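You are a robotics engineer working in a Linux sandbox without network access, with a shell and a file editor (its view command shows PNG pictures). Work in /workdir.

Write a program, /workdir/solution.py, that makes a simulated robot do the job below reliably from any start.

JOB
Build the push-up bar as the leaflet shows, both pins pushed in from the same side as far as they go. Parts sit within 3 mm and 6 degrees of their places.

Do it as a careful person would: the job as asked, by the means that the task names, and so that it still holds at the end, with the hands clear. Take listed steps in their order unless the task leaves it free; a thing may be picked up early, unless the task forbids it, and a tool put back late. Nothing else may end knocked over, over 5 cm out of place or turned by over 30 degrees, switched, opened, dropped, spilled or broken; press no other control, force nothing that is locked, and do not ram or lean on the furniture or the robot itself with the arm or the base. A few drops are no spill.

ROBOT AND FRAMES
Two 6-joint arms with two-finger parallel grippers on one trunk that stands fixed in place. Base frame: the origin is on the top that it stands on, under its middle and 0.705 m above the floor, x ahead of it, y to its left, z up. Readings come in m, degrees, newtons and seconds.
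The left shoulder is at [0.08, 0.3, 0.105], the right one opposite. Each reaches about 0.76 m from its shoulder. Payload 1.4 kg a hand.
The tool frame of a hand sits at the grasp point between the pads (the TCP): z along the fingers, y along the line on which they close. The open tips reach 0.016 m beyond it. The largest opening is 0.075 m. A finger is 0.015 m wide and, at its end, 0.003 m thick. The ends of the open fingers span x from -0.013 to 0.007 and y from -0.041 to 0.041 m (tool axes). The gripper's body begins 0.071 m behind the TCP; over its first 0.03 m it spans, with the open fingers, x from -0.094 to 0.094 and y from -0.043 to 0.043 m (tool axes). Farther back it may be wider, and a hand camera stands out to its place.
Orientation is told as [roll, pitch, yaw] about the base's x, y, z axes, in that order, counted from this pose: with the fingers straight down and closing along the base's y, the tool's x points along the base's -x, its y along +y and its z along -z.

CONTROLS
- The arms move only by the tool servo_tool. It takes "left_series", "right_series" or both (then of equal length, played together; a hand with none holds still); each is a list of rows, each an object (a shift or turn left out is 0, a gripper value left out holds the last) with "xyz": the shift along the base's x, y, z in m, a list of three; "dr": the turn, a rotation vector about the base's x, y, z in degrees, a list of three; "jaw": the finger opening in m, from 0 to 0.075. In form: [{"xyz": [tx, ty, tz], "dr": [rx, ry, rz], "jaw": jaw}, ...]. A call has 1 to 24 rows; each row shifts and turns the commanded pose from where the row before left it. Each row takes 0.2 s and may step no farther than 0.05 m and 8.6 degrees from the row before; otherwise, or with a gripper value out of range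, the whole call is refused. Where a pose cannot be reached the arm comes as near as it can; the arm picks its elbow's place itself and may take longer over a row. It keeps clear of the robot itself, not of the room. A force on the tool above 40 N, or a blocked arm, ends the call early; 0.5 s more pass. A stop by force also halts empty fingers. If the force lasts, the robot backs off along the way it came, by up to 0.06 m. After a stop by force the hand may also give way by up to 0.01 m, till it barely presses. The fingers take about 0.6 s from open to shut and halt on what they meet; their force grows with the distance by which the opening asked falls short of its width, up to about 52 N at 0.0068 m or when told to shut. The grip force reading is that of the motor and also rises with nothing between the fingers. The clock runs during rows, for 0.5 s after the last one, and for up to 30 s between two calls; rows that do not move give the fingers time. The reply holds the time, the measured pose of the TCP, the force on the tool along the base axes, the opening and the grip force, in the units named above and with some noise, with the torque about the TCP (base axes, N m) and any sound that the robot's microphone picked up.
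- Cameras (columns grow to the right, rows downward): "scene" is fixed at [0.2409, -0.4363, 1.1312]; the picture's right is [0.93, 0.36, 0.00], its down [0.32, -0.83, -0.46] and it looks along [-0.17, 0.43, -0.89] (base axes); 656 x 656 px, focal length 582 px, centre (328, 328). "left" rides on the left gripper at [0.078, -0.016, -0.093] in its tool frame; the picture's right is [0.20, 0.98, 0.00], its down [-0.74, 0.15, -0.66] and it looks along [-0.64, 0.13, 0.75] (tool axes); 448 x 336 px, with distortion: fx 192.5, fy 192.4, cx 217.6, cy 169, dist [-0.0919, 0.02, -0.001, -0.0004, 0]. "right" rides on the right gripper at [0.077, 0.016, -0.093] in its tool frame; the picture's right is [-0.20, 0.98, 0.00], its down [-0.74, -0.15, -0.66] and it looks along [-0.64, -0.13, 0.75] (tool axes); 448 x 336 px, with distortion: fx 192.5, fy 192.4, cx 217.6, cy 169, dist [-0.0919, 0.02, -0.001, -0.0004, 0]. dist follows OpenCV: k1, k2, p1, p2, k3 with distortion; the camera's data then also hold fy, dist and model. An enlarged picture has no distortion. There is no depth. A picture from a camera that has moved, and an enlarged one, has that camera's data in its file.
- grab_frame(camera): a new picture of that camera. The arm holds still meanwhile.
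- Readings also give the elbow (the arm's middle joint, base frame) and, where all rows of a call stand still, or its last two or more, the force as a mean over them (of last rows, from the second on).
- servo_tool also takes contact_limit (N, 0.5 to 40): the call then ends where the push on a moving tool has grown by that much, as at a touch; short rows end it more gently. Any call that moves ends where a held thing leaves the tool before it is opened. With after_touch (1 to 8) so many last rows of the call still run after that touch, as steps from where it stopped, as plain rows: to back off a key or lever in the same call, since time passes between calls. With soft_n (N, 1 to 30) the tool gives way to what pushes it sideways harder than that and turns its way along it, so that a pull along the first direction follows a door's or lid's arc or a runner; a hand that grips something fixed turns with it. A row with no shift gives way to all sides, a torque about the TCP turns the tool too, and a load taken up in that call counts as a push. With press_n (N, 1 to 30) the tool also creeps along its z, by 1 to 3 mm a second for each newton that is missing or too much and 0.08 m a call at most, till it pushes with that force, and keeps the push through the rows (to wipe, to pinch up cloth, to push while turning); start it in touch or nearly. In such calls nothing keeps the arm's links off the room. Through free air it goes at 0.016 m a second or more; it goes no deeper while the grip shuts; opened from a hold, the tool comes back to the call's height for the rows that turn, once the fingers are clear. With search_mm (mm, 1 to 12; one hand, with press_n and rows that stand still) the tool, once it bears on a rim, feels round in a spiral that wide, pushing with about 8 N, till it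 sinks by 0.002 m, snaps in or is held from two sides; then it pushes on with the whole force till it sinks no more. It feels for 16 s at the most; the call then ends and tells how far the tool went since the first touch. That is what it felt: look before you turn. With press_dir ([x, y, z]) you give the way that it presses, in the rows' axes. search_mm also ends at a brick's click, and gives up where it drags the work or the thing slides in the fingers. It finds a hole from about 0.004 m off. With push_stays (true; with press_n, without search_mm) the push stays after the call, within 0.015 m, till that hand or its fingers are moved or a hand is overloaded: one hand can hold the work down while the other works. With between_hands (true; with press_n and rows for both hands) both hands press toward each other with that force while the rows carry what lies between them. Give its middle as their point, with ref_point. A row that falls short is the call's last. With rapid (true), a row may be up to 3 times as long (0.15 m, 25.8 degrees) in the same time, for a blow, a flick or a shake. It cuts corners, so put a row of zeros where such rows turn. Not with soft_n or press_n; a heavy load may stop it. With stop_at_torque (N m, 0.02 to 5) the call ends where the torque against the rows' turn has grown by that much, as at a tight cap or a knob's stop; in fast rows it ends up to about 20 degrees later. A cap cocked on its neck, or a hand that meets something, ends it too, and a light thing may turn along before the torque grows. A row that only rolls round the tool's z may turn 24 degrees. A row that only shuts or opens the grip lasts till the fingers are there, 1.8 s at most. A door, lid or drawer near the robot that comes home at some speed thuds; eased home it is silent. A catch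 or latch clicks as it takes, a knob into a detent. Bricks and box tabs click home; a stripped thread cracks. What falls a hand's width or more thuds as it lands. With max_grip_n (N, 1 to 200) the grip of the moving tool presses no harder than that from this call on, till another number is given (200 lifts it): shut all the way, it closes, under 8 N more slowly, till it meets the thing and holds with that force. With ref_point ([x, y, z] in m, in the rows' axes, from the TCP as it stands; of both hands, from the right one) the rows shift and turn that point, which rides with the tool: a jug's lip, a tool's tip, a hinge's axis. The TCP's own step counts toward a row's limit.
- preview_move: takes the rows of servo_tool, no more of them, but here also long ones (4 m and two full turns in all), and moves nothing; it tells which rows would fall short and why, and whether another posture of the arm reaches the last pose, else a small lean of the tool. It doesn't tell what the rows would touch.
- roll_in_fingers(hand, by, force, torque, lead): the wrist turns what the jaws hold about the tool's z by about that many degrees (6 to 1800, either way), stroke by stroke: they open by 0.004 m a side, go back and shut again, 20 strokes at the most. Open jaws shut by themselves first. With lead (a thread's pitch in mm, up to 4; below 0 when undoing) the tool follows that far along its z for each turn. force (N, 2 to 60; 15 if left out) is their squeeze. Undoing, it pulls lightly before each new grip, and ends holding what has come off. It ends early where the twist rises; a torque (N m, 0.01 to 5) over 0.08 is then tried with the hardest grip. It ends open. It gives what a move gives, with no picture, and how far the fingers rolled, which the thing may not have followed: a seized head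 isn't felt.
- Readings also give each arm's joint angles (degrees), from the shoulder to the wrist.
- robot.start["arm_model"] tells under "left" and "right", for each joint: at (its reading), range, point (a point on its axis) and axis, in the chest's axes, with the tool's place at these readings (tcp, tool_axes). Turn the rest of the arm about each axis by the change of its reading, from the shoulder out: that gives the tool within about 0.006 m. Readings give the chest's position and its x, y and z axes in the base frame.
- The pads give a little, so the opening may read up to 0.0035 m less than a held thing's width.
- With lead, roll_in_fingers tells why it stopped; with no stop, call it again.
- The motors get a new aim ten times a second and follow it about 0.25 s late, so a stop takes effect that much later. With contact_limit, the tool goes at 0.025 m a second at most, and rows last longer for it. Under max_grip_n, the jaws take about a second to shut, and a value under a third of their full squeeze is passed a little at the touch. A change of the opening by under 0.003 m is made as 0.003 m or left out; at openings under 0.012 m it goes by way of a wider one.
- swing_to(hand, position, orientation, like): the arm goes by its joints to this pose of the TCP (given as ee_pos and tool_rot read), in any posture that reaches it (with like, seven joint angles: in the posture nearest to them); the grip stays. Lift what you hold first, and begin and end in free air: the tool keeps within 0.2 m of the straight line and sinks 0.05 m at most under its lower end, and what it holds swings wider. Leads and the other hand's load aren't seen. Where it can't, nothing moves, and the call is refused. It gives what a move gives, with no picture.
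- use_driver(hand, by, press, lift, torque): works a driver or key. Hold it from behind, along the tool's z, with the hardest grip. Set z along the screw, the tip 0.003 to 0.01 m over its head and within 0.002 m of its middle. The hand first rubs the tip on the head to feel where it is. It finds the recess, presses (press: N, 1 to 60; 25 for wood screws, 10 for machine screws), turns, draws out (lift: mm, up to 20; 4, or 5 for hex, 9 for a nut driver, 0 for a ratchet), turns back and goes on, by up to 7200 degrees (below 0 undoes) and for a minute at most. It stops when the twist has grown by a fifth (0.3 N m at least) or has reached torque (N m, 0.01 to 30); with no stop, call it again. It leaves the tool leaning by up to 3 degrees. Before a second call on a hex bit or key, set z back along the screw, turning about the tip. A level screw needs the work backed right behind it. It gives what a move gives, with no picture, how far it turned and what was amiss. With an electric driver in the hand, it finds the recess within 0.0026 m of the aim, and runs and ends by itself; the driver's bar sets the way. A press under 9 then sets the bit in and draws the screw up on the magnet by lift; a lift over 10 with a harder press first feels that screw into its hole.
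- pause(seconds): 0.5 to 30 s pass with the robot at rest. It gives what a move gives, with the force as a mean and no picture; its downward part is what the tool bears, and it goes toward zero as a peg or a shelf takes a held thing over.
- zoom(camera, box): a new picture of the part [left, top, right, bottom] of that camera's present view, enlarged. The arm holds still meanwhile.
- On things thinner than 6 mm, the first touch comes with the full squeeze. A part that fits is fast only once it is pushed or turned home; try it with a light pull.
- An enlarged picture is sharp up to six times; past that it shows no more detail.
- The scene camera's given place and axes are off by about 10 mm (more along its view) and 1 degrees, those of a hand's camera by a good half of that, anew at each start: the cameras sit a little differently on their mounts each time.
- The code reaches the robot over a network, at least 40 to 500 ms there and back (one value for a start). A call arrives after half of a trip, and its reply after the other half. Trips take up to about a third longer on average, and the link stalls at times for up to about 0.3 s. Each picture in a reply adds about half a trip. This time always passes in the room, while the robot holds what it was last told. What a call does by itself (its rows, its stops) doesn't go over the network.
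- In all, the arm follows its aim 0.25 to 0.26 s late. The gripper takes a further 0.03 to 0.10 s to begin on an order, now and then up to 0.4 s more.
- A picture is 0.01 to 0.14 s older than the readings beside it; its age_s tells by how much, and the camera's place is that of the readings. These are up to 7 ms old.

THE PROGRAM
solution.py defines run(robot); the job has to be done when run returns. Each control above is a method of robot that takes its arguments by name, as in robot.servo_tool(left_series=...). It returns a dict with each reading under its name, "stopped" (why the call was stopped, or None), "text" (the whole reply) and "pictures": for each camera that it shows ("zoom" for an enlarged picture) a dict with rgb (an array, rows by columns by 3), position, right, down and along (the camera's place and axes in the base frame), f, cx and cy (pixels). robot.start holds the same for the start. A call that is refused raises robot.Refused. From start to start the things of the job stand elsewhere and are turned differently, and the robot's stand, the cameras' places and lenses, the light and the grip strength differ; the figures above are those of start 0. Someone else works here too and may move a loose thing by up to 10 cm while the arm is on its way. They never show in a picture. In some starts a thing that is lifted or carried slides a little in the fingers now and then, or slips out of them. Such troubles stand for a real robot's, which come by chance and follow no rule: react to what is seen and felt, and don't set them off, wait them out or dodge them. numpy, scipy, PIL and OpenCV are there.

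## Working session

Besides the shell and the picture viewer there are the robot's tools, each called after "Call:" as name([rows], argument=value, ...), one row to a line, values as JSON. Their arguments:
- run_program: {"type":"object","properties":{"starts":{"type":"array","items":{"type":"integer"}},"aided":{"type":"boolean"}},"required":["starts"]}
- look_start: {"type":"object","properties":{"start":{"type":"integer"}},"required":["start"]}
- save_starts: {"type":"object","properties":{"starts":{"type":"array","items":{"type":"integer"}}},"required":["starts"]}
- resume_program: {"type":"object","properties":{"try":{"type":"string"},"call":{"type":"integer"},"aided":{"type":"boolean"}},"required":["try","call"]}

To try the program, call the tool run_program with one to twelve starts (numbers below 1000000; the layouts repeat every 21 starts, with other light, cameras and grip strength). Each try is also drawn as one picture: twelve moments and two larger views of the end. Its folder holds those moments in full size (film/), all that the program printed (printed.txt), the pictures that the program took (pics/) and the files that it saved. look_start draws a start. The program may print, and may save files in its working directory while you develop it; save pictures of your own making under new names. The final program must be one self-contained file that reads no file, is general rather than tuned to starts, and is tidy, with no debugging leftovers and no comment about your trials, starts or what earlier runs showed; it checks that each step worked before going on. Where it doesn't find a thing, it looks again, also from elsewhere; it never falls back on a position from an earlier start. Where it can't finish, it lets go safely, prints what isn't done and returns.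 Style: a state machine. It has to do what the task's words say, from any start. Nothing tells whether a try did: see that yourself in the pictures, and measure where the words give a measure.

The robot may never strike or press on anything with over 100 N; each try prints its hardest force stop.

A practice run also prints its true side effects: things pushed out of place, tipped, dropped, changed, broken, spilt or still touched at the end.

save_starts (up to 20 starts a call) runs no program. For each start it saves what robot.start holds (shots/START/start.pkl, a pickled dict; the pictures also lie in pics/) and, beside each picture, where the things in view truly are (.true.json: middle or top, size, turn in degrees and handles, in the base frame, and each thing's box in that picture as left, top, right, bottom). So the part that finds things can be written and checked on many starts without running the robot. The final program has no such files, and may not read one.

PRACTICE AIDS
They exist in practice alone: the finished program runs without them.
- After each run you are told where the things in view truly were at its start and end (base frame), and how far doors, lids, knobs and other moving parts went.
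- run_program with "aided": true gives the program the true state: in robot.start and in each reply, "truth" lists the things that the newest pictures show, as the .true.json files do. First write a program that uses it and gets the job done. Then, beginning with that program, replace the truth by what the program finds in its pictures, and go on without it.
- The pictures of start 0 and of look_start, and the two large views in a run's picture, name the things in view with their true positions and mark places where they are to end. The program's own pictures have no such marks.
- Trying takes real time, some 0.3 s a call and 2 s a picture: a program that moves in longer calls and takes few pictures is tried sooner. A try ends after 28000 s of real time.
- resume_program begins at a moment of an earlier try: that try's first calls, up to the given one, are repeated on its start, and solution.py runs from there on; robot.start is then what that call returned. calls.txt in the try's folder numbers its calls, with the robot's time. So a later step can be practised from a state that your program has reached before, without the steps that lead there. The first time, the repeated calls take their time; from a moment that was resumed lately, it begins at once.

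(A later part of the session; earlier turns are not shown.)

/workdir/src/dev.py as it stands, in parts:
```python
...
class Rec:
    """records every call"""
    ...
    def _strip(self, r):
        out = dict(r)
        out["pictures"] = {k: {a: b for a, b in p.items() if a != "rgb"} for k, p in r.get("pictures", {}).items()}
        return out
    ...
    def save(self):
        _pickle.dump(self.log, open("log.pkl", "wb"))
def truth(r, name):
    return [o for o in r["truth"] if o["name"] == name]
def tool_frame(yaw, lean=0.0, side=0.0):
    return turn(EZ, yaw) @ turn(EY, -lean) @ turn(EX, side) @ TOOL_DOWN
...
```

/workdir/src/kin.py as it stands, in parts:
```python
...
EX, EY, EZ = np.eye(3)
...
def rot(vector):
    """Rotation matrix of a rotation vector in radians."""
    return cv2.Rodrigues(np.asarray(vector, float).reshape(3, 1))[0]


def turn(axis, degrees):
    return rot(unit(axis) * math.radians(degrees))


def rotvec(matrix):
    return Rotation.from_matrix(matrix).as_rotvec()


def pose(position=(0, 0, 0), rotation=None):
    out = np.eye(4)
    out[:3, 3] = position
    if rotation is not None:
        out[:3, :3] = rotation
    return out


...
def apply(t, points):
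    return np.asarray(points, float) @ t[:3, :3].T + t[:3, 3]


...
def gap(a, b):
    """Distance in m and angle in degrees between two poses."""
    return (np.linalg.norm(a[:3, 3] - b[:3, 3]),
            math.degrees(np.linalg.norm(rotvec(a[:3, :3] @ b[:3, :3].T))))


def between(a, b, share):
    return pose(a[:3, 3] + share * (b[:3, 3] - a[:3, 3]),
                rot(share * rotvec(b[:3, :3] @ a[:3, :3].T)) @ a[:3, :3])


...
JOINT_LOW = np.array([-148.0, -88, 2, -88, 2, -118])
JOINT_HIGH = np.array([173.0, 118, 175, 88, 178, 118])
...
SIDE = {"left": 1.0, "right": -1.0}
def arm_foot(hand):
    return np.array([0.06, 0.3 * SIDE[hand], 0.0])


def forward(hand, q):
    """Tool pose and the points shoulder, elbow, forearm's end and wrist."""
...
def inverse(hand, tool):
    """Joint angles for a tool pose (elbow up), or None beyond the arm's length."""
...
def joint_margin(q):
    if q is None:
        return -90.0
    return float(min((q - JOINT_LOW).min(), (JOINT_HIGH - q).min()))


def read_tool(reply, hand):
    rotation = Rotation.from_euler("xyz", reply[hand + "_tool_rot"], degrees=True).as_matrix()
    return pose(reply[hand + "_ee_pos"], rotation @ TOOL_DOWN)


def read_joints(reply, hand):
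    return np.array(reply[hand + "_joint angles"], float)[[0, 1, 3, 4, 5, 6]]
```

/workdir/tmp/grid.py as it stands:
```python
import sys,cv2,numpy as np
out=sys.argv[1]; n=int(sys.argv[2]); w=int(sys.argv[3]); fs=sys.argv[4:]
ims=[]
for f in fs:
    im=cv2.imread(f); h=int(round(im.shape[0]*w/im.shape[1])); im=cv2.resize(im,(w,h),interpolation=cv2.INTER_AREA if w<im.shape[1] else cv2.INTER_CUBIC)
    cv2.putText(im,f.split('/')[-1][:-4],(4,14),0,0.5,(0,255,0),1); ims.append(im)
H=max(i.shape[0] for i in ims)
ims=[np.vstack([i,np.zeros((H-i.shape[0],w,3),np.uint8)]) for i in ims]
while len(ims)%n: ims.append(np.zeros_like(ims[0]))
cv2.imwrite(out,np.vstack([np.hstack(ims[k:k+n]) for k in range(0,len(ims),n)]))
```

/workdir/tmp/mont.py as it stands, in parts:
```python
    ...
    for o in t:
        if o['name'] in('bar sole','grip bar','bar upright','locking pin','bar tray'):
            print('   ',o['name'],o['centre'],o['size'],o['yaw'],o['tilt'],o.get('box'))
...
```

```bash
cd /workdir; ls runs/005_start0/pics | grep png | tr '\n' ' '; python3 tmp/grid.py tmp/a.png 2 672 runs/005_start0/pics/00{5_left,6_zoom,8_left,9_zoom}.png
cat > tmp/t2.py <<'E'
exec(open('src/kin.py').read())
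import pickle
np.set_printoptions(precision=3,suppress=True,linewidth=160)
L=pickle.load(open('runs/005_start0/log.pkl','rb'))
def jac(h,q):
    T=forward(h,q)[0]; J=np.zeros((6,6))
    for i in range(6):
        d=np.zeros(6); d[i]=1e-3; U=forward(h,q+d)[0]
        J[:3,i]=(U[:3,3]-T[:3,3])/np.radians(1e-3); J[3:,i]=rotvec(U[:3,:3]@T[:3,:3].T)/np.radians(1e-3)
    return J
cmd=read_tool(L[0][2],'left'); E=[];Tq=[]
for n,kw,r in L[1:]:
    if n!='servo_tool': continue
    for row in kw['left_series']:
        cmd=pose(cmd[:3,3]+row['xyz'],rot(np.radians(row['dr']))@cmd[:3,:3])
    q=inverse('left',read_tool(r,'left')); e=inverse('left',cmd)-q
    tau=jac('left',q).T@np.r_[r['left_wrist_force'],r['left_ft_torque']]
    E.append(e);Tq.append(tau)
E=np.array(E)[5:];Tq=np.array(Tq)[5:]
for i in range(6):
    p=np.polyfit(np.radians(E[:,i]),Tq[:,i],1); res=Tq[:,i]-np.polyval(p,np.radians(E[:,i]))
    print(i,'kp',p[0],'off deg',np.degrees(p[1]/p[0]),'res deg',np.degrees(res.std()/p[0]),res.std())
E
python3 tmp/t2.py
```

```text
000_left.png 000_right.png 000_scene.png 005_left.png 006_zoom.png 009_left.png 010_zoom.png 011_scene.png 0 kp -38.43046732355977 off deg 0.008442519611747681 res deg -0.3300784046943249 0.22139619102174207
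1 kp 21.01999882900636 off deg 1.015750286173112 res deg 1.5443532454746784 0.5665740773111885
2 kp -101.86279656283601 off deg -0.1412376665541718 res deg -0.25158930729465717 0.447285832292219
3 kp 13.421550129272974 off deg 1.2107321601476237 res deg 4.725913640469267 1.1070464067548025
4 kp 15.289838526266706 off deg -0.7675701120870276 res deg 0.4399342547972906 0.11739998609301026
5 kp -9.936239240710496 off deg 0.34583626959495134 res deg -0.5668231921774952 0.09829852901072479[ WARN:0@0.031] global loadsave.cpp:275 findDecoder imread_('runs/005_start0/pics/008_left.png'): can't open/read file: check file path/integrity
Traceback (most recent call last):
  File "/workdir/tmp/grid.py", line 5, in <module>
    im=cv2.imread(f); h=int(round(im.shape[0]*w/im.shape[1])); im=cv2.resize(im,(w,h),interpolation=cv2.INTER_AREA if w<im.shape[1] else cv2.INTER_CUBIC)
                                  ^^^^^^^^
AttributeError: 'NoneType' object has no attribute 'shape'
```

View /workdir/tmp/a.png

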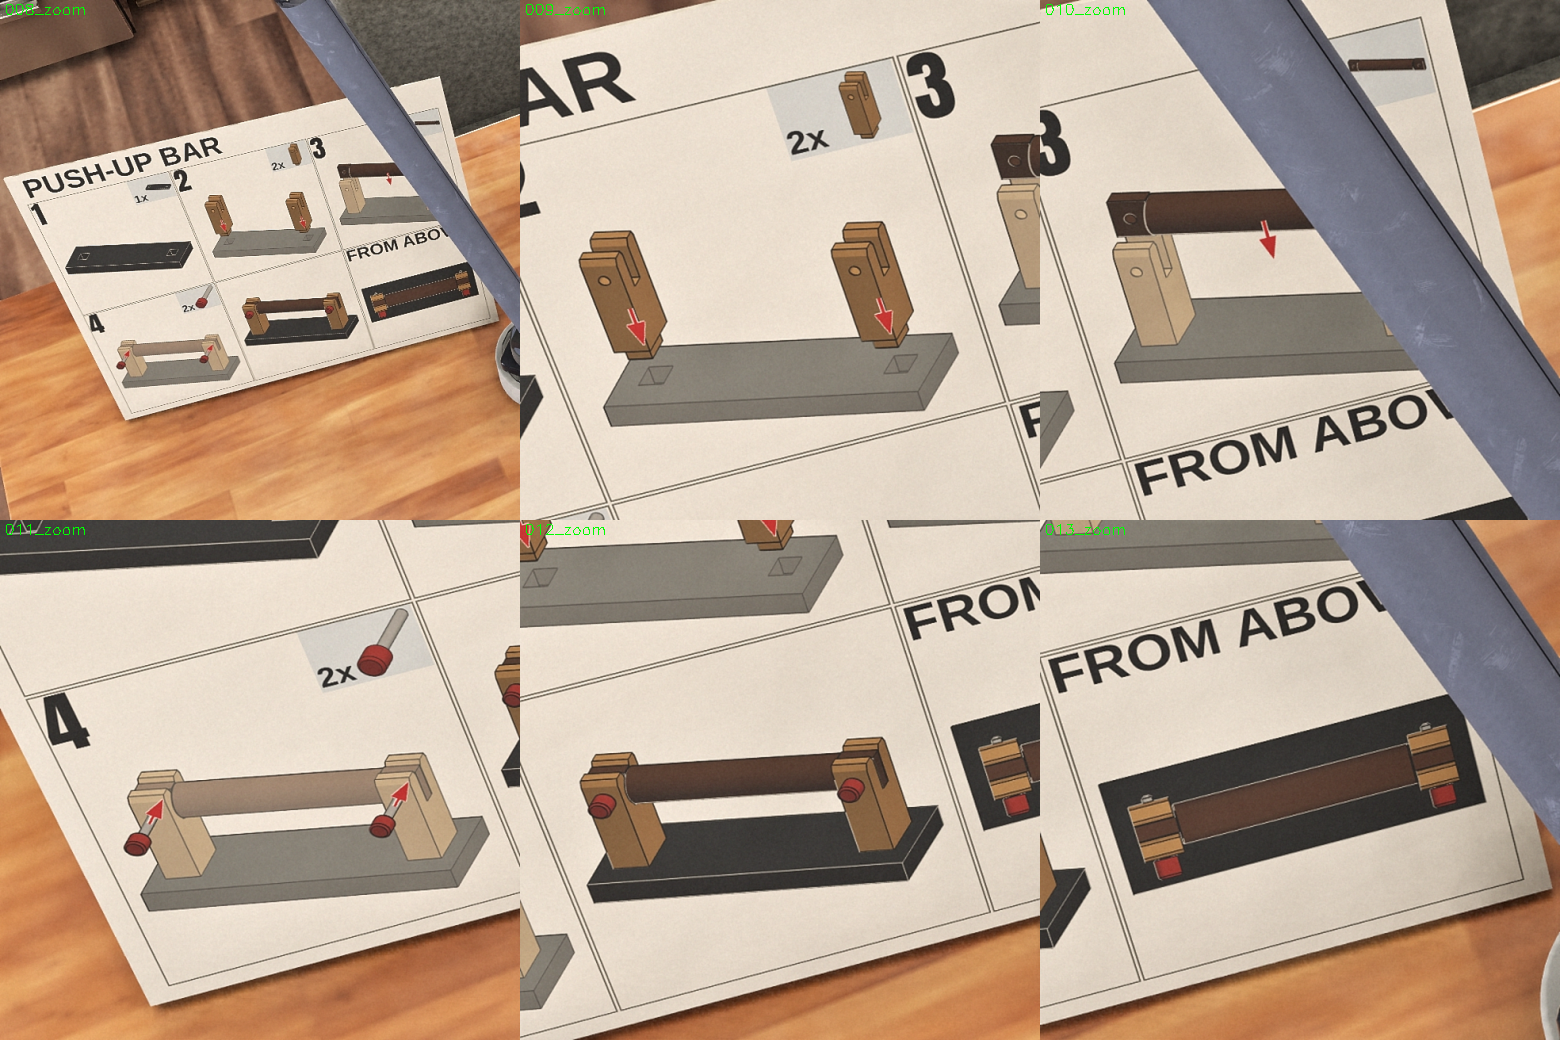

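```bash
cd /workdir; python3 tmp/grid.py tmp/a.png 2 600 runs/005_start0/pics/{005_left,006_zoom,009_left,010_zoom}.png; cat runs/005_start0/pics/{006,010}_zoom.json
```

```text
{"position": [0.2494, 0.1848, 0.2537], "right": [-0.1654, 0.9826, -0.0853], "down": [0.4233, 0.1488, 0.8937], "along": [0.8907, 0.1117, -0.4406], "f": 170.9, "cx": 217.4, "cy": 166.5, "age_s": 0.042}{"position": [0.0889, 0.0159, 0.193], "right": [0.5619, 0.8233, -0.0795], "down": [0.4008, -0.187, 0.8969], "along": [0.7235, -0.5358, -0.4352], "f": 357.9, "cx": 210.2, "cy": 257.1, "age_s": 0.046}
```

View /workdir/tmp/a.png

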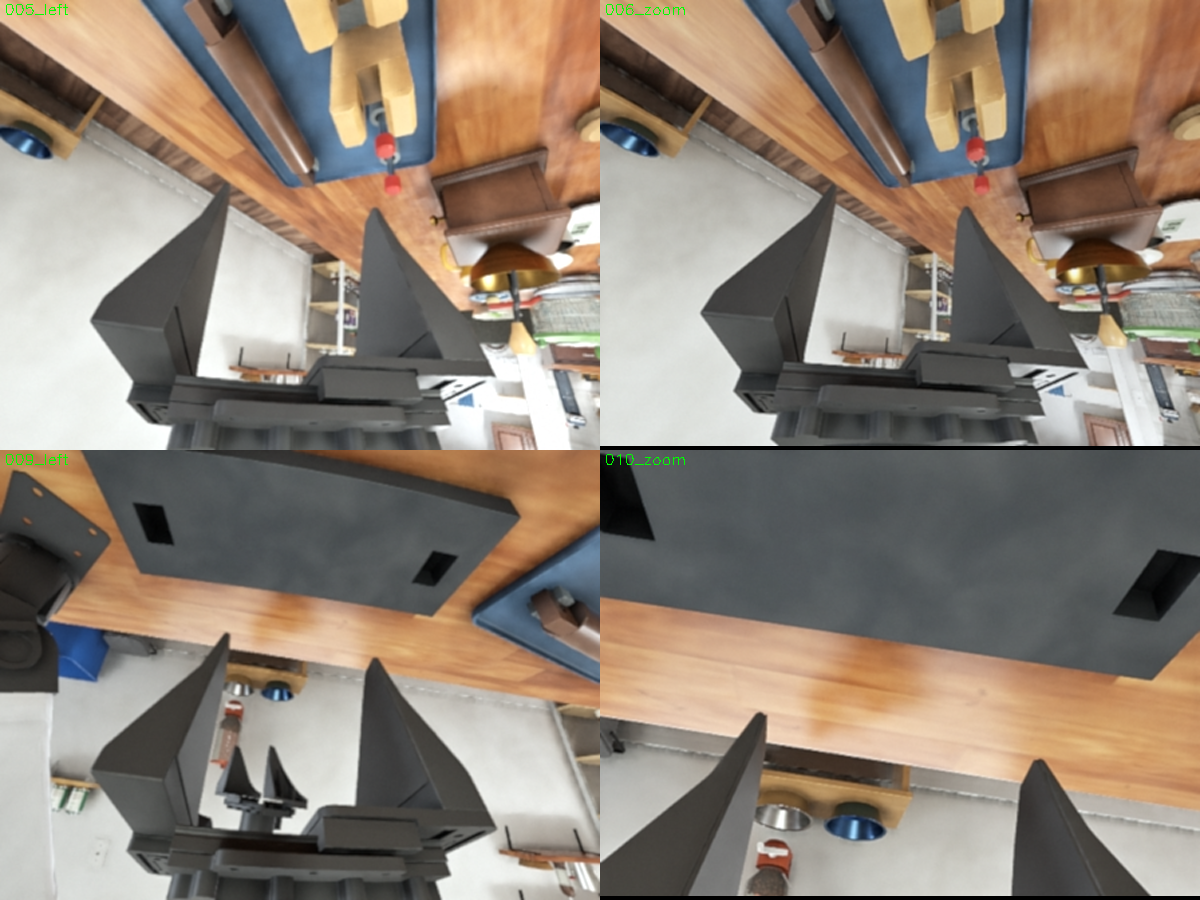

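```bash
cd /workdir; cat > tmp/lay.py <<'E'
import json,glob
def layouts():
    out=[]
    for i in range(21):
        try: t=json.load(open(f'/workdir/shots/{i}/pics/000_scene.true.json'))['things']
        except FileNotFoundError: continue
        d={}
        for o in t:
            if 'yaw' in o: d.setdefault(o['name'],[]).append(pose(o['centre'],turn(EZ,o['yaw'])))
        out.append(d)
    return out
E
cat > tmp/reach.py <<'E'
exec(open('src/kin.py').read()); exec(open('tmp/lay.py').read())
np.set_printoptions(precision=2,suppress=True,linewidth=200)
LAY=layouts()
def seg_pt(a,b,p):
    t=np.clip((p-a)@(b-a)/((b-a)@(b-a)),0,1); return np.linalg.norm(a+t*(b-a)-p)
def clear(hand,T):
    q=inverse(hand,T)
    if q is None: return -90,0
    _,(sh,el,en,wr)=forward(hand,q)
    balls=[(apply(T,[0.0775,-0.0167*SIDE[hand],-0.1]),0.025),(apply(T,[-0.044,0,-0.11]),0.04),(apply(T,[-0.02,0.05,-0.075]),0.02),(apply(T,[-0.02,-0.05,-0.075]),0.02),(wr,0.05),(en,0.045)]
    c=1
    for p,r in balls:
        c=min(c,p[2]-r,math.hypot(p[0],p[1])-r-0.025, seg_pt(arm_foot(hand),sh,p)-r-0.045, seg_pt(sh,el,p)-r-0.035)
    c=min(c,seg_pt(el[:2],en[:2],np.zeros(2))-0.06)
    return joint_margin(q),c
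def pin_tool(p,d,alpha,phi):
    # pin dir d = cos a z + sin a x ; phi=0: tool above the pin
    up=turn(d,phi)@EZ; a=math.radians(abs(alpha))
    z=math.cos(a)*d-math.sin(a)*up; x=np.sign(alpha)*(math.sin(a)*d+math.cos(a)*up)
    return pose(p,np.array([x,np.cross(z,x),z]).T)
if __name__=='__main__':
  for hand,side in(('right',1),('left',1),('left',-1)):
    print(hand,side)
    for alpha in(-120,-105,-90,-75,-60,-45,-30,-1,1,30,45,60,75,90,105,120):
        res=[]
        for L in LAY:
            S=L['bar sole'][0]; d=side*S[:3,1]; w=[]
            for e in(-1,1):
                c=apply(S,[0.105*e,0,0.094]); best=(-99,0)
                for phi in range(-90,91,15):
                    m=[clear(hand,pin_tool(c-k*d,d,alpha,phi)) for k in(0.033,0.105)]
                    sc=min(min(a,b*1000) for a,b in m)
                    sc=min(sc,12)-abs(phi)*1e-3
                    if sc>best[0]: best=(sc,phi)
                w.append(best)
            res.append(w)
        res=np.array(res)
        print(alpha,'ok far',(res[:,0,0]>5).sum(),'near',(res[:,1,0]>5).sum(),'phi',res[:,0,1].astype(int) if (res[:,:,0]>5).sum()>36 else '',res[:,1,1].astype(int) if (res[:,:,0]>5).sum()>36 else '')
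E
python3 tmp/reach.py
```

```text
right 1
-120 ok far 9 near 20 phi  
-105 ok far 17 near 20 phi [-15   0 -60 -15   0 -15 -30   0 -15 -15 -60 -45 -15   0 -15 -15 -15  15  15   0] [-15 -15 -15 -15 -15 -15 -15 -15 -30 -15 -15 -15   0   0 -30 -15 -15 -15 -15 -30]
-90 ok far 18 near 20 phi [-15   0 -60   0   0 -15   0   0   0 -15   0   0   0  15   0   0   0   0 -15   0] [  0 -15 -15 -15 -15   0 -15 -15 -15 -15 -15 -15   0   0 -15 -15 -15   0   0 -15]
-75 ok far 16 near 20 phi  
-60 ok far 11 near 19 phi  
-45 ok far 6 near 18 phi  
-30 ok far 3 near 9 phi  
-1 ok far 0 near 0 phi  
1 ok far 0 near 0 phi  
30 ok far 9 near 16 phi  
45 ok far 14 near 20 phi  
60 ok far 18 near 20 phi [-15 -15 -30 -15 -15   0   0 -30  30 -15   0   0 -45 -30  15 -15   0  30  15   0] [-15 -30 -45   0 -15   0 -15 -30   0 -15 -15   0 -15 -30   0 -15 -15   0   0   0]
75 ok far 16 near 20 phi  
90 ok far 13 near 20 phi  
105 ok far 9 near 18 phi  
120 ok far 5 near 16 phi  
left 1
-120 ok far 15 near 3 phi  
-105 ok far 11 near 0 phi  
-90 ok far 8 near 0 phi  
-75 ok far 2 near 0 phi  
-60 ok far 0 near 0 phi  
-45 ok far 0 near 0 phi  
-30 ok far 0 near 0 phi  
-1 ok far 0 near 0 phi  
1 ok far 0 near 0 phi  
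30 ok far 0 near 0 phi  
45 ok far 0 near 0 phi  
60 ok far 1 near 0 phi  
75 ok far 6 near 1 phi  
90 ok far 17 near 8 phi  
105 ok far 20 near 20 phi [15  0  0 15 15 30  0 15  0 15  0 15 15 30  0 15 15 30 45  0] [  0   0   0 -15   0   0   0   0   0   0   0   0   0   0   0   0   0 -15   0   0]
120 ok far 20 near 20 phi [ 0  0  0  0  0 75 45  0  0  0 15 30  0 15  0  0  0 75 90  0] [0 0 0 0 0 0 0 0 0 0 0 0 0 0 0 0 0 0 0 0]
left -1
-120 ok far 5 near 1 phi  
-105 ok far 15 near 8 phi  
-90 ok far 20 near 20 phi [-75 -30 -30 -15 -30 -60 -45 -75   0 -75 -30 -45 -15 -15   0 -60 -15 -60 -75 -15] [  0   0   0  15   0   0   0   0   0   0   0   0   0 -15   0   0   0  15   0   0]
-75 ok far 16 near 20 phi  
-60 ok far 11 near 20 phi  
-45 ok far 6 near 16 phi  
-30 ok far 4 near 17 phi  
-1 ok far 0 near 2 phi  
1 ok far 0 near 0 phi  
30 ok far 0 near 1 phi  
45 ok far 1 near 1 phi  
60 ok far 2 near 1 phi  
75 ok far 1 near 0 phi  
90 ok far 1 near 0 phi  
105 ok far 1 near 0 phi  
120 ok far 1 near 0 phi  
```

```bash
cd /workdir; cat > src/arm.py <<'E'

# -------------------------------------------------------------------- arms

class Arm:
    """One arm. Its joints stick until the command leads them by a friction band,
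    so every move adds that lead, joint by joint, in the direction of travel."""

    def __init__(self, robot, hand):
        self.robot, self.hand = robot, hand
        self.note(robot.start)
        self.command = self.tool.copy()
        band = np.array([0.6, 1.2, 1.15, 1.2, 0.45, 0.9])
        self.lead = np.array([-band, band])

    def note(self, reply):
        self.reply = reply
        self.tool = read_tool(reply, self.hand)
        self.q = inverse(self.hand, self.tool)
        if self.q is None:
            self.q = read_joints(reply, self.hand)
        self.width = reply[self.hand + "_grip_width"]

    def lag(self):
        return inverse(self.hand, self.command) - self.q

    def play(self, commands, jaw=None, **options):
        """Sends commanded poses, one row each."""
        for first in range(0, len(commands), 24):
            rows = []
            for goal in commands[first:first + 24]:
                row = {"xyz": (goal[:3, 3] - self.command[:3, 3]).tolist(),
                       "dr": np.degrees(rotvec(goal[:3, :3] @ self.command[:3, :3].T)).tolist()}
                if jaw is not None:
                    row["jaw"] = jaw
                rows.append(row)
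                self.command = goal
            self.note(self.robot.servo_tool(**{self.hand + "_series": rows}, **options))
            if self.reply["stopped"] or "out of reach" in self.reply["text"]:
                print("TROUBLE", self.reply["text"])
                return False
        return True

    def commands_for(self, joints):
        out, last = [], self.command
        for q in joints:
            goal = forward(self.hand, np.clip(q, JOINT_LOW + 0.3, JOINT_HIGH - 0.3))[0]
            distance, angle = gap(last, goal)
            count = max(1, math.ceil(max(distance / 0.048, angle / 8.3)))
            out += [between(last, goal, (k + 1) / count) for k in range(count)]
            last = goal
        return out

    def follow(self, path, learn=True, least=0.06, **options):
        """Takes the joints through the given angles, one row each."""
        start, at, lag, joints = self.q, self.q.copy(), self.lag(), []
        middle, half = self.lead.mean(0), (self.lead[1] - self.lead[0]) / 2
        way = np.zeros(6)
        total = np.abs(path[-1] - start) + np.abs(np.diff([start, *path], axis=0)).sum(0)
        for q in path:
            step = q - at
            way = np.where((total > 2 * least) & (np.abs(step) > 1e-3), np.sign(step), way)
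            wanted = np.where(way != 0, middle + way * half,
                              np.clip(lag, middle - 0.7 * half, middle + 0.7 * half))
            if not joints and np.abs(wanted - lag).max() > 0.3:
                joints.append(at + np.where(way != 0, middle + 0.8 * way * half, wanted))
            lag, at = wanted, np.where(way != 0, q, at)
            joints.append(at + lag)
        done = self.play(self.commands_for(joints), **options)
        if done and learn:
            lag = self.lag()
            for i in np.flatnonzero((way != 0) & ((self.q - start) * way > 0.1)):
                side = int(way[i] > 0)
                self.lead[side, i] += 0.5 * np.clip(lag[i] - self.lead[side, i], -0.5, 0.5)
        return done

    def calibrate(self, swing=2.5):
        """Rocks every joint to find the friction bands and where the command stands."""
        home = self.q.copy()
        sense = np.where(JOINT_HIGH - home < home - JOINT_LOW, -1.0, 1.0)
        sense[1], sense[2] = -1, -1
        lags = {}
        for way in (1, -1):
            now = inverse(self.hand, self.command)
            goal = home + sense * swing * (1.6 if way > 0 else -0.2)
            self.play(self.commands_for([now + (goal - now) * s for s in (0.3, 0.6, 0.85, 1.0)]))
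            lags[way] = self.lag()
        offset, half = (lags[1] + lags[-1]) / 2, np.abs(lags[1] - lags[-1]) / 2
        self.command = forward(self.hand, inverse(self.hand, self.command) - offset)[0]
        self.lead = np.array([-half, half])
        print("calib", self.hand, offset, half)

    def line(self, goal, speed=0.1, **options):
        """Straight move of the tool."""
        distance, angle = gap(self.tool, goal)
        count = max(1, math.ceil(max(distance / (0.2 * speed), angle / (50 * speed))))
        shares = [(k + 1) / count for k in range(count)]
        if count > 2 or distance > 0.008:
            shares.insert(-1, 1 - 0.3 / count)
        path = [inverse(self.hand, between(self.tool, goal, s)) for s in shares]
        if min(map(joint_margin, path)) < 0.5:
            raise RuntimeError("out of reach %s" % path[-1])
        return self.follow(path, **options)

    def swing(self, goal, **options):
        """Move in joint space."""
        q = inverse(self.hand, goal)
        if joint_margin(q) < 0.5:
            raise RuntimeError("out of reach %s" % q)
        count = max(2, math.ceil(max(np.abs(q - self.q).max() / 6.5, gap(self.tool, goal)[0] / 0.03)))
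        shares = [0.3 / count] + [(k + 1) / count for k in range(count - 1)] + [1 - 0.3 / count, 1]
        return self.follow([self.q + s * (q - self.q) for s in shares], **options)

    def settle(self, goal, within=0.0006, tries=3):
        for _ in range(tries):
            distance, angle = gap(self.tool, goal)
            if distance < within and angle < 0.4:
                break
            self.line(goal, speed=0.03)

    def grip(self, opening, **options):
        self.play([self.command], jaw=opening, **options)
E
cat > src/e2.py <<'E'

def run(robot):
    robot = Rec(robot)
    try: go(robot)
    finally: robot.save()
def zoom_at(robot, cam, p, P, half):
    d=np.array(P)-p['position']; z=d@p['along']; u=p['cx']+p['f']*(d@p['right'])/z; v=p['cy']+p['f']*(d@p['down'])/z; h=half*p['f']/z
    H,W=p['rgb'].shape[:2]; hv=h*H/W
    return robot.zoom(camera=cam, box=[int(max(0,u-h)),int(max(0,v-hv)),int(min(W,u+h)),int(min(H,v+hv))])
def go(robot):
    s = robot.start; sc=s['pictures']['scene']
    L=Arm(robot,'left'); R=Arm(robot,'right')
    def rep(a,T,tag):
        print(tag,'err mm',(a.tool[:3,3]-T[:3,3])*1000,'dq',np.round(a.q-inverse(a.hand,T),2),'lead',np.round(a.lead,2).tolist(),'w',a.width)
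    def goto(a,T,tag,swing=False,**kw):
        (a.swing if swing else a.line)(T,**kw); rep(a,T,tag); a.settle(T); rep(a,T,'   settled')
    L.line(pose(L.tool[:3,3]+[0.01,0,0.05], tool_frame(0,10)))
    L.calibrate(); R.calibrate()
    # right gripper shown to the scene camera
    for k,(yaw,lean) in enumerate(((0,0),(90,0),(45,45))):
        T=pose([0.33,-0.1,0.14],tool_frame(yaw,lean)); goto(R,T,'R',True)
        zoom_at(robot,'scene',sc,T[:3,3]-0.06*T[:3,2],0.13)
        zoom_at(robot,'scene',sc,T[:3,3]-0.02*T[:3,2],0.06)
    R.swing(pose([0.4,-0.29,0.13],tool_frame(0,0)))
    up=truth(s,'bar upright')[0]
    F=tool_frame(up['yaw'],20); P=np.array(up['centre'][:2]+[0.095])
    goto(L,pose(P+[0,0,0.07],F),'above',True)
    robot.grab_frame(camera='left')
    goto(L,pose(P,F),'at',speed=0.06)
    robot.grab_frame(camera='left')
    L.grip(0.0); print(L.reply['text'])
    goto(L,pose(P+[0,0,0.06],F),'lifted',speed=0.06); print(truth(robot.grab_frame(camera='left'),'bar upright'))
    goto(L,pose([0.36,0.03,0.17],tool_frame(0,20)),'show',True)
    o=robot.grab_frame(camera='scene'); print(truth(o,'bar upright'),L.tool)
    zoom_at(robot,'scene',sc,L.tool[:3,3]-[0,0,0.04],0.075)
    goto(L,pose([0.40,0.03,0.17],tool_frame(-30,75)),'show',True)
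    o=robot.grab_frame(camera='scene'); print(truth(o,'bar upright'),L.tool)
    zoom_at(robot,'scene',sc,L.tool[:3,3]+L.tool[:3,2]*0.05,0.075)
    goto(L,pose([0.36,0.03,0.17],tool_frame(0,20)),'show',True)
    goto(L,pose([0.36,0.03,0.093],tool_frame(0,20)),'down')
    L.grip(0.075)
    L.line(pose([0.36,0.03,0.17],tool_frame(0,20)))
    pin=truth(s,'locking pin')[1]
    F=tool_frame(10,15); P=np.array(pin['centre'][:2]+[0.072])
    L.swing(pose([0.38,0.2,0.2],F))
    goto(L,pose(P+[0,0,0.1],F),'above',True)
    goto(L,pose(P,F),'at',speed=0.06)
    robot.grab_frame(camera='left')
    L.grip(0.0); print(L.reply['text'])
    goto(L,pose(P+[0,0,0.1],F),'lifted',speed=0.06); print(truth(robot.grab_frame(camera='left'),'locking pin'),L.tool)
    robot.zoom(camera='left',box=[150,50,300,162])
    goto(L,pose([0.45,0.2,0.2],tool_frame(-60,60)),'show',True)
    o=robot.grab_frame(camera='scene'); print(truth(o,'locking pin'),L.tool)
    zoom_at(robot,'scene',sc,L.tool[:3,3]+L.tool[:3,2]*0.025,0.055)
E
cat src/kin.py src/arm.py src/dev.py src/e2.py > solution.py
```

```text
(no output)
```

Call:
run_program(starts=[10], aided=true)

```text
start 10: the program crashed; ended at 79 s after 61 calls; force stops 0; side effects: none; picture: runs/006_start10/film.png
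truly, at the start (base frame, m): bar sole middle [0.2, 0.026, 0.012], turned 45.0 degrees; grip bar middle [0.514, 0.241, 0.022], turned 48.0 degrees; bar upright middle [0.362, 0.238, 0.063], turned 48.0 degrees; locking pin middle [0.46, 0.345, 0.041], turned 48.0 degrees; bar upright middle [0.409, 0.289, 0.063], turned 48.0 degrees; locking pin middle [0.504, 0.393, 0.041], turned 48.0 degrees; bar tray middle [0.474, 0.278, 0.014], turned 48.0 degrees; coffee pad middle [0.442, 0.583, 0.018], turned 135.0 degrees; coffee pad middle [0.442, 0.583, 0.006], turned 135.0 degrees; coffee mill middle [0.587, 0.573, 0.083], turned 45.0 degrees; coffee mill crank middle [0.634, 0.62, 0.198], turned to 0.0 degrees (shut 0.0, open 360.0); coffee carafe middle [0.406, 0.693, 0.058], turned -55.0 degrees
truly, at the end (base frame, m): bar sole middle [0.2, 0.026, 0.012], turned 45.0 degrees; grip bar middle [0.514, 0.241, 0.022], turned 48.0 degrees; bar upright middle [0.358, 0.037, 0.058], turned 2.0 degrees; locking pin middle [0.46, 0.345, 0.041], turned 48.0 degrees; bar upright middle [0.409, 0.289, 0.063], turned 48.0 degrees; locking pin middle [0.504, 0.393, 0.041], turned 48.0 degrees; bar tray middle [0.474, 0.278, 0.014], turned 48.0 degrees
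truly, parts that move: coffee mill crank turns from 0 (shut) to 360 (open) degrees: 0 at the start, 0 to 0 on the way, 0 at the end; coffee mill drawer slides from 0 (shut) to 75 (open) mm: 0 at the start, 0 to 0 on the way, 0 at the end
tilt': 2, 'foot_top_z': [0.076, 0.194]}, {'name': 'bar upright', 'centre': [0.409, 0.289, 0.063], 'size': [0.03, 0.05, 0.116], 'yaw': 48.0, 'tilt': 0, 'foot_top_z': [0.005, 0.121]}] [[-0.9403 -0.0018  0.3404  0.3605]
 [ 0.      1.      0.0052  0.0305]
 [-0.3404  0.0049 -0.9403  0.1686]
 [ 0.      0.      0.      1.    ]]
show err mm [-2.1  2.1 -9.9] dq [-0.04  0.39  0.4   1.04 -0.08 -0.08] lead [[-0.48, -1.53, -1.28, -1.82, -1.25, -0.89], [0.25, 1.28, 0.93, 1.39, 0.73, 0.87]] w 0.05
   settled err mm [-0.1  1.  -3.3] dq [-0.14  0.17  0.19  0.14 -0.14 -0.06] lead [[-0.41, -1.61, -1.41, -2.35, -1.18, -0.89], [0.21, 1.28, 0.93, 1.39, 0.71, 0.87]] w 0.05
[{'name': 'bar upright', 'centre': [0.419, 0.022, 0.135], 'size': [0.03, 0.05, 0.116], 'yaw': -28.0, 'tilt': 51, 'foot_top_z': [0.087, 0.183]}, {'name': 'bar upright', 'centre': [0.409, 0.289, 0.063], 'size': [0.03, 0.05, 0.116], 'yaw': 48.0, 'tilt': 0, 'foot_top_z': [0.005, 0.121]}] [[-0.2303  0.5003  0.8347  0.3999]
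 [ 0.1356  0.8659 -0.4815  0.031 ]
 [-0.9636  0.0023 -0.2672  0.1667]
 [ 0.      0.      0.      1.    ]]
show err mm [ 0.8 -0.6  0.2] dq [-0.11  0.03 -0.06 -0.22 -0.28 -0.26] lead [[-0.41, -1.61, -1.38, -2.35, -1.18, -0.89], [0.26, 1.27, 0.93, 1.5, 0.85, 1.0]] w 0.05
   settled err mm [ 0.7  0.  -0.3] dq [-0.1   0.03  0.04 -0.16 -0.1  -0.12] lead [[-0.41, -1.61, -1.4, -2.1, -1.18, -0.83], [0.26, 1.27, 0.79, 1.47, 0.9, 1.0]] w 0.05
down err mm [-2.   1.1 -1.4] dq [ 0.06  0.4  -0.34  0.89 -0.03  0.18] lead [[-0.41, -1.61, -1.4, -2.35, -1.18, -0.83], [0.23, 1.27, 0.96, 1.47, 0.9, 0.91]] w 0.05
   settled err mm [-0.3 -0.3  1.4] dq [ 0.06 -0.   -0.32  0.36  0.04  0.16] lead [[-0.31, -1.62, -1.24, -2.23, -1.09, -0.81], [0.2, 1.27, 0.89, 1.32, 0.88, 0.83]] w 0.05
Traceback (most recent call last):
  File "solution.py", line 286, in run
    try: go(robot)
         ~~^^^^^^^
  File "solution.py", line 328, in go
    goto(L,pose(P+[0,0,0.1],F),'above',True)
    ~~~~^^^^^^^^^^^^^^^^^^^^^^^^^^^^^^^^^^^^
  File "solution.py", line 298, in goto
    (a.swing if swing else a.line)(T,**kw); rep(a,T,tag); a.settle(T); rep(a,T,'   settled')
    ~~~~~~~~~~~~~~~~~~~~~~~~~~~~~~^^^^^^^^
  File "solution.py", line 238, in swing
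    raise RuntimeError("out of reach %s" % q)
RuntimeError: out of reach None
```

```bash
cd /workdir; d=$(ls -d runs/* | tail -1); echo $d; ls $d/pics | grep png | tr '\n' ' '; grep -v '^right_\|^chest\|elbow' $d/printed.txt | cut -c1-330 | sed 's/lead.*w / w /'
```

```text
runs/006_start10
000_left.png 000_right.png 000_scene.png 012_zoom.png 013_zoom.png 019_zoom.png 020_zoom.png 026_zoom.png 027_zoom.png 034_left.png 040_left.png 046_left.png 052_scene.png 053_zoom.png 059_scene.png 060_zoom.png calib left [ 0.0755 -0.2552  0.0568 -0.2318  0.0692  0.0222] [0.4361 1.3463 0.5824 1.4845 1.3988 1.0133]
calib right [-0.0018 -0.3662 -0.0229 -0.1124 -0.0393 -0.0593] [0.6401 1.6657 0.7123 1.2019 1.3762 1.1179]
R err mm [-1.9  0.7  2.4] dq [ 0.43 -0.46  0.03  0.15  0.3  -0.07]  w 0.0749
   settled err mm [-0.1 -0.5  0.7] dq [-0.06 -0.18  0.08  0.02  0.05  0.24]  w 0.0749
R err mm [ 1.6 -0.4  1.8] dq [-0.38 -0.25 -0.17 -0.21 -0.24  0.32]  w 0.0749
   settled err mm [-0.3 -0.1  0.9] dq [-0.01 -0.12 -0.05  0.11 -0.07 -0.11]  w 0.0749
R err mm [-0.4 -0.9  3.2] dq [-0.16 -0.46 -0.24  0.42 -0.15 -0.07]  w 0.0749
   settled err mm [-0.2  0.7 -0.5] dq [ 0.06  0.08  0.05 -0.12 -0.08  0.11]  w 0.0749
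above err mm [ 2.2 -1.4  3. ] dq [ 0.41  0.03 -0.64 -0.09  0.43 -0.39]  w 0.0749
   settled err mm [-0.4 -0.1 -0.3] dq [ 0.11 -0.04  0.12  0.    0.16  0.13]  w 0.0749
at err mm [ 0.9 -1.2 -1.3] dq [ 0.12  0.71 -0.5   0.26 -0.09 -0.03]  w 0.0749
   settled err mm [-0.3 -0.2 -1.1] dq [ 0.15  0.09  0.15 -0.1   0.19  0.09]  w 0.0749
clock: 42.8
left_ee_pos: [0.3622, 0.2381, 0.0939]
left_tool_rot: [0.1, -20.1, 48.3]
left_wrist_force: [-3.6, 0.0, -0.1]
left_mean force: [-3.61, 0.53, -0.28]
left_ft_torque: [-0.04, 0.01, -0.05]
left_grip_width: 0.05
left_gripper_force: 51.4
left_joint angles: [14.2, 4.0, 0.0, 106.7, 59.8, 107.8, 61.1]
left joints allow a turn about the tool's z of: [190.0, -50.0]
lifted err mm [-2.6  0.  -3.9] dq [ 0.02  0.02  0.81 -0.14 -0.2  -0.16]  w 0.05
   settled err mm [-0.2 -0.1 -0.4] dq [ 0.03  0.17 -0.1   0.18  0.02  0.1 ]  w 0.05
[{'name': 'bar upright', 'centre': [0.361, 0.237, 0.124], 'size': [0.03, 0.05, 0.116], 'yaw': 50.0, 'tilt': 1, 'foot_top_z': [0.066, 0.182]}, {'name': 'bar upright', 'centre': [0.409, 0.289, 0.063], 'size': [0.03, 0.05, 0.116], 'yaw': 48.0, 'tilt': 0, 'foot_top_z': [0.005, 0.121]}]
show err mm [-1.7  1.5 -1.7] dq [-0.04 -0.53  1.14 -0.4  -0.07  0.29]  w 0.05
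   settled err mm [ 0.5  0.5 -1.4] dq [-0.04  0.22 -0.02  0.07  0.15  0.03]  w 0.05
[{'name': 'bar upright', 'centre': [0.36, 0.035, 0.135], 'size': [0.03, 0.05, 0.116], 'yaw': 2.0, 'tilt': 2, 'foot_top_z': [0.076, 0.194]}, {'name': 'bar upright', 'centre': [0.409, 0.289, 0.063], 'size': [0.03, 0.05, 0.116], 'yaw': 48.0, 'tilt': 0, 'foot_top_z': [0.005, 0.121]}] [[-0.9403 -0.0018  0.3404  0.3605]
 [ 0.      1.      0.0052  0.0305]
 [-0.3404  0.0049 -0.9403  0.1686]
 [ 0.      0.      0.      1.    ]]
show err mm [-2.1  2.1 -9.9] dq [-0.04  0.39  0.4   1.04 -0.08 -0.08]  w 0.05
   settled err mm [-0.1  1.  -3.3] dq [-0.14  0.17  0.19  0.14 -0.14 -0.06]  w 0.05
[{'name': 'bar upright', 'centre': [0.419, 0.022, 0.135], 'size': [0.03, 0.05, 0.116], 'yaw': -28.0, 'tilt': 51, 'foot_top_z': [0.087, 0.183]}, {'name': 'bar upright', 'centre': [0.409, 0.289, 0.063], 'size': [0.03, 0.05, 0.116], 'yaw': 48.0, 'tilt': 0, 'foot_top_z': [0.005, 0.121]}] [[-0.2303  0.5003  0.8347  0.3999]
 [ 0.1356  0.8659 -0.4815  0.031 ]
 [-0.9636  0.0023 -0.2672  0.1667]
 [ 0.      0.      0.      1.    ]]
show err mm [ 0.8 -0.6  0.2] dq [-0.11  0.03 -0.06 -0.22 -0.28 -0.26]  w 0.05
   settled err mm [ 0.7  0.  -0.3] dq [-0.1   0.03  0.04 -0.16 -0.1  -0.12]  w 0.05
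down err mm [-2.   1.1 -1.4] dq [ 0.06  0.4  -0.34  0.89 -0.03  0.18]  w 0.05
   settled err mm [-0.3 -0.3  1.4] dq [ 0.06 -0.   -0.32  0.36  0.04  0.16]  w 0.05
Traceback (most recent call last):
  File "solution.py", line 286, in run
    try: go(robot)
         ~~^^^^^^^
  File "solution.py", line 328, in go
    goto(L,pose(P+[0,0,0.1],F),'above',True)
    ~~~~^^^^^^^^^^^^^^^^^^^^^^^^^^^^^^^^^^^^
  File "solution.py", line 298, in goto
    (a.swing if swing else a.line)(T,**kw); rep(a,T,tag); a.settle(T); rep(a,T,'   settled')
    ~~~~~~~~~~~~~~~~~~~~~~~~~~~~~~^^^^^^^^
  File "solution.py", line 238, in swing
    raise RuntimeError("out of reach %s" % q)
RuntimeError: out of reach None
```

```bash
cd /workdir; python3 tmp/grid.py tmp/a.png 3 520 runs/006_start10/pics/{012,019,026,013,020,027}_zoom.png; python3 tmp/grid.py tmp/b.png 3 520 runs/006_start10/pics/{053_zoom,060_zoom,052_scene,034_left,040_left,046_left}.png
```

```text
(no output)
```

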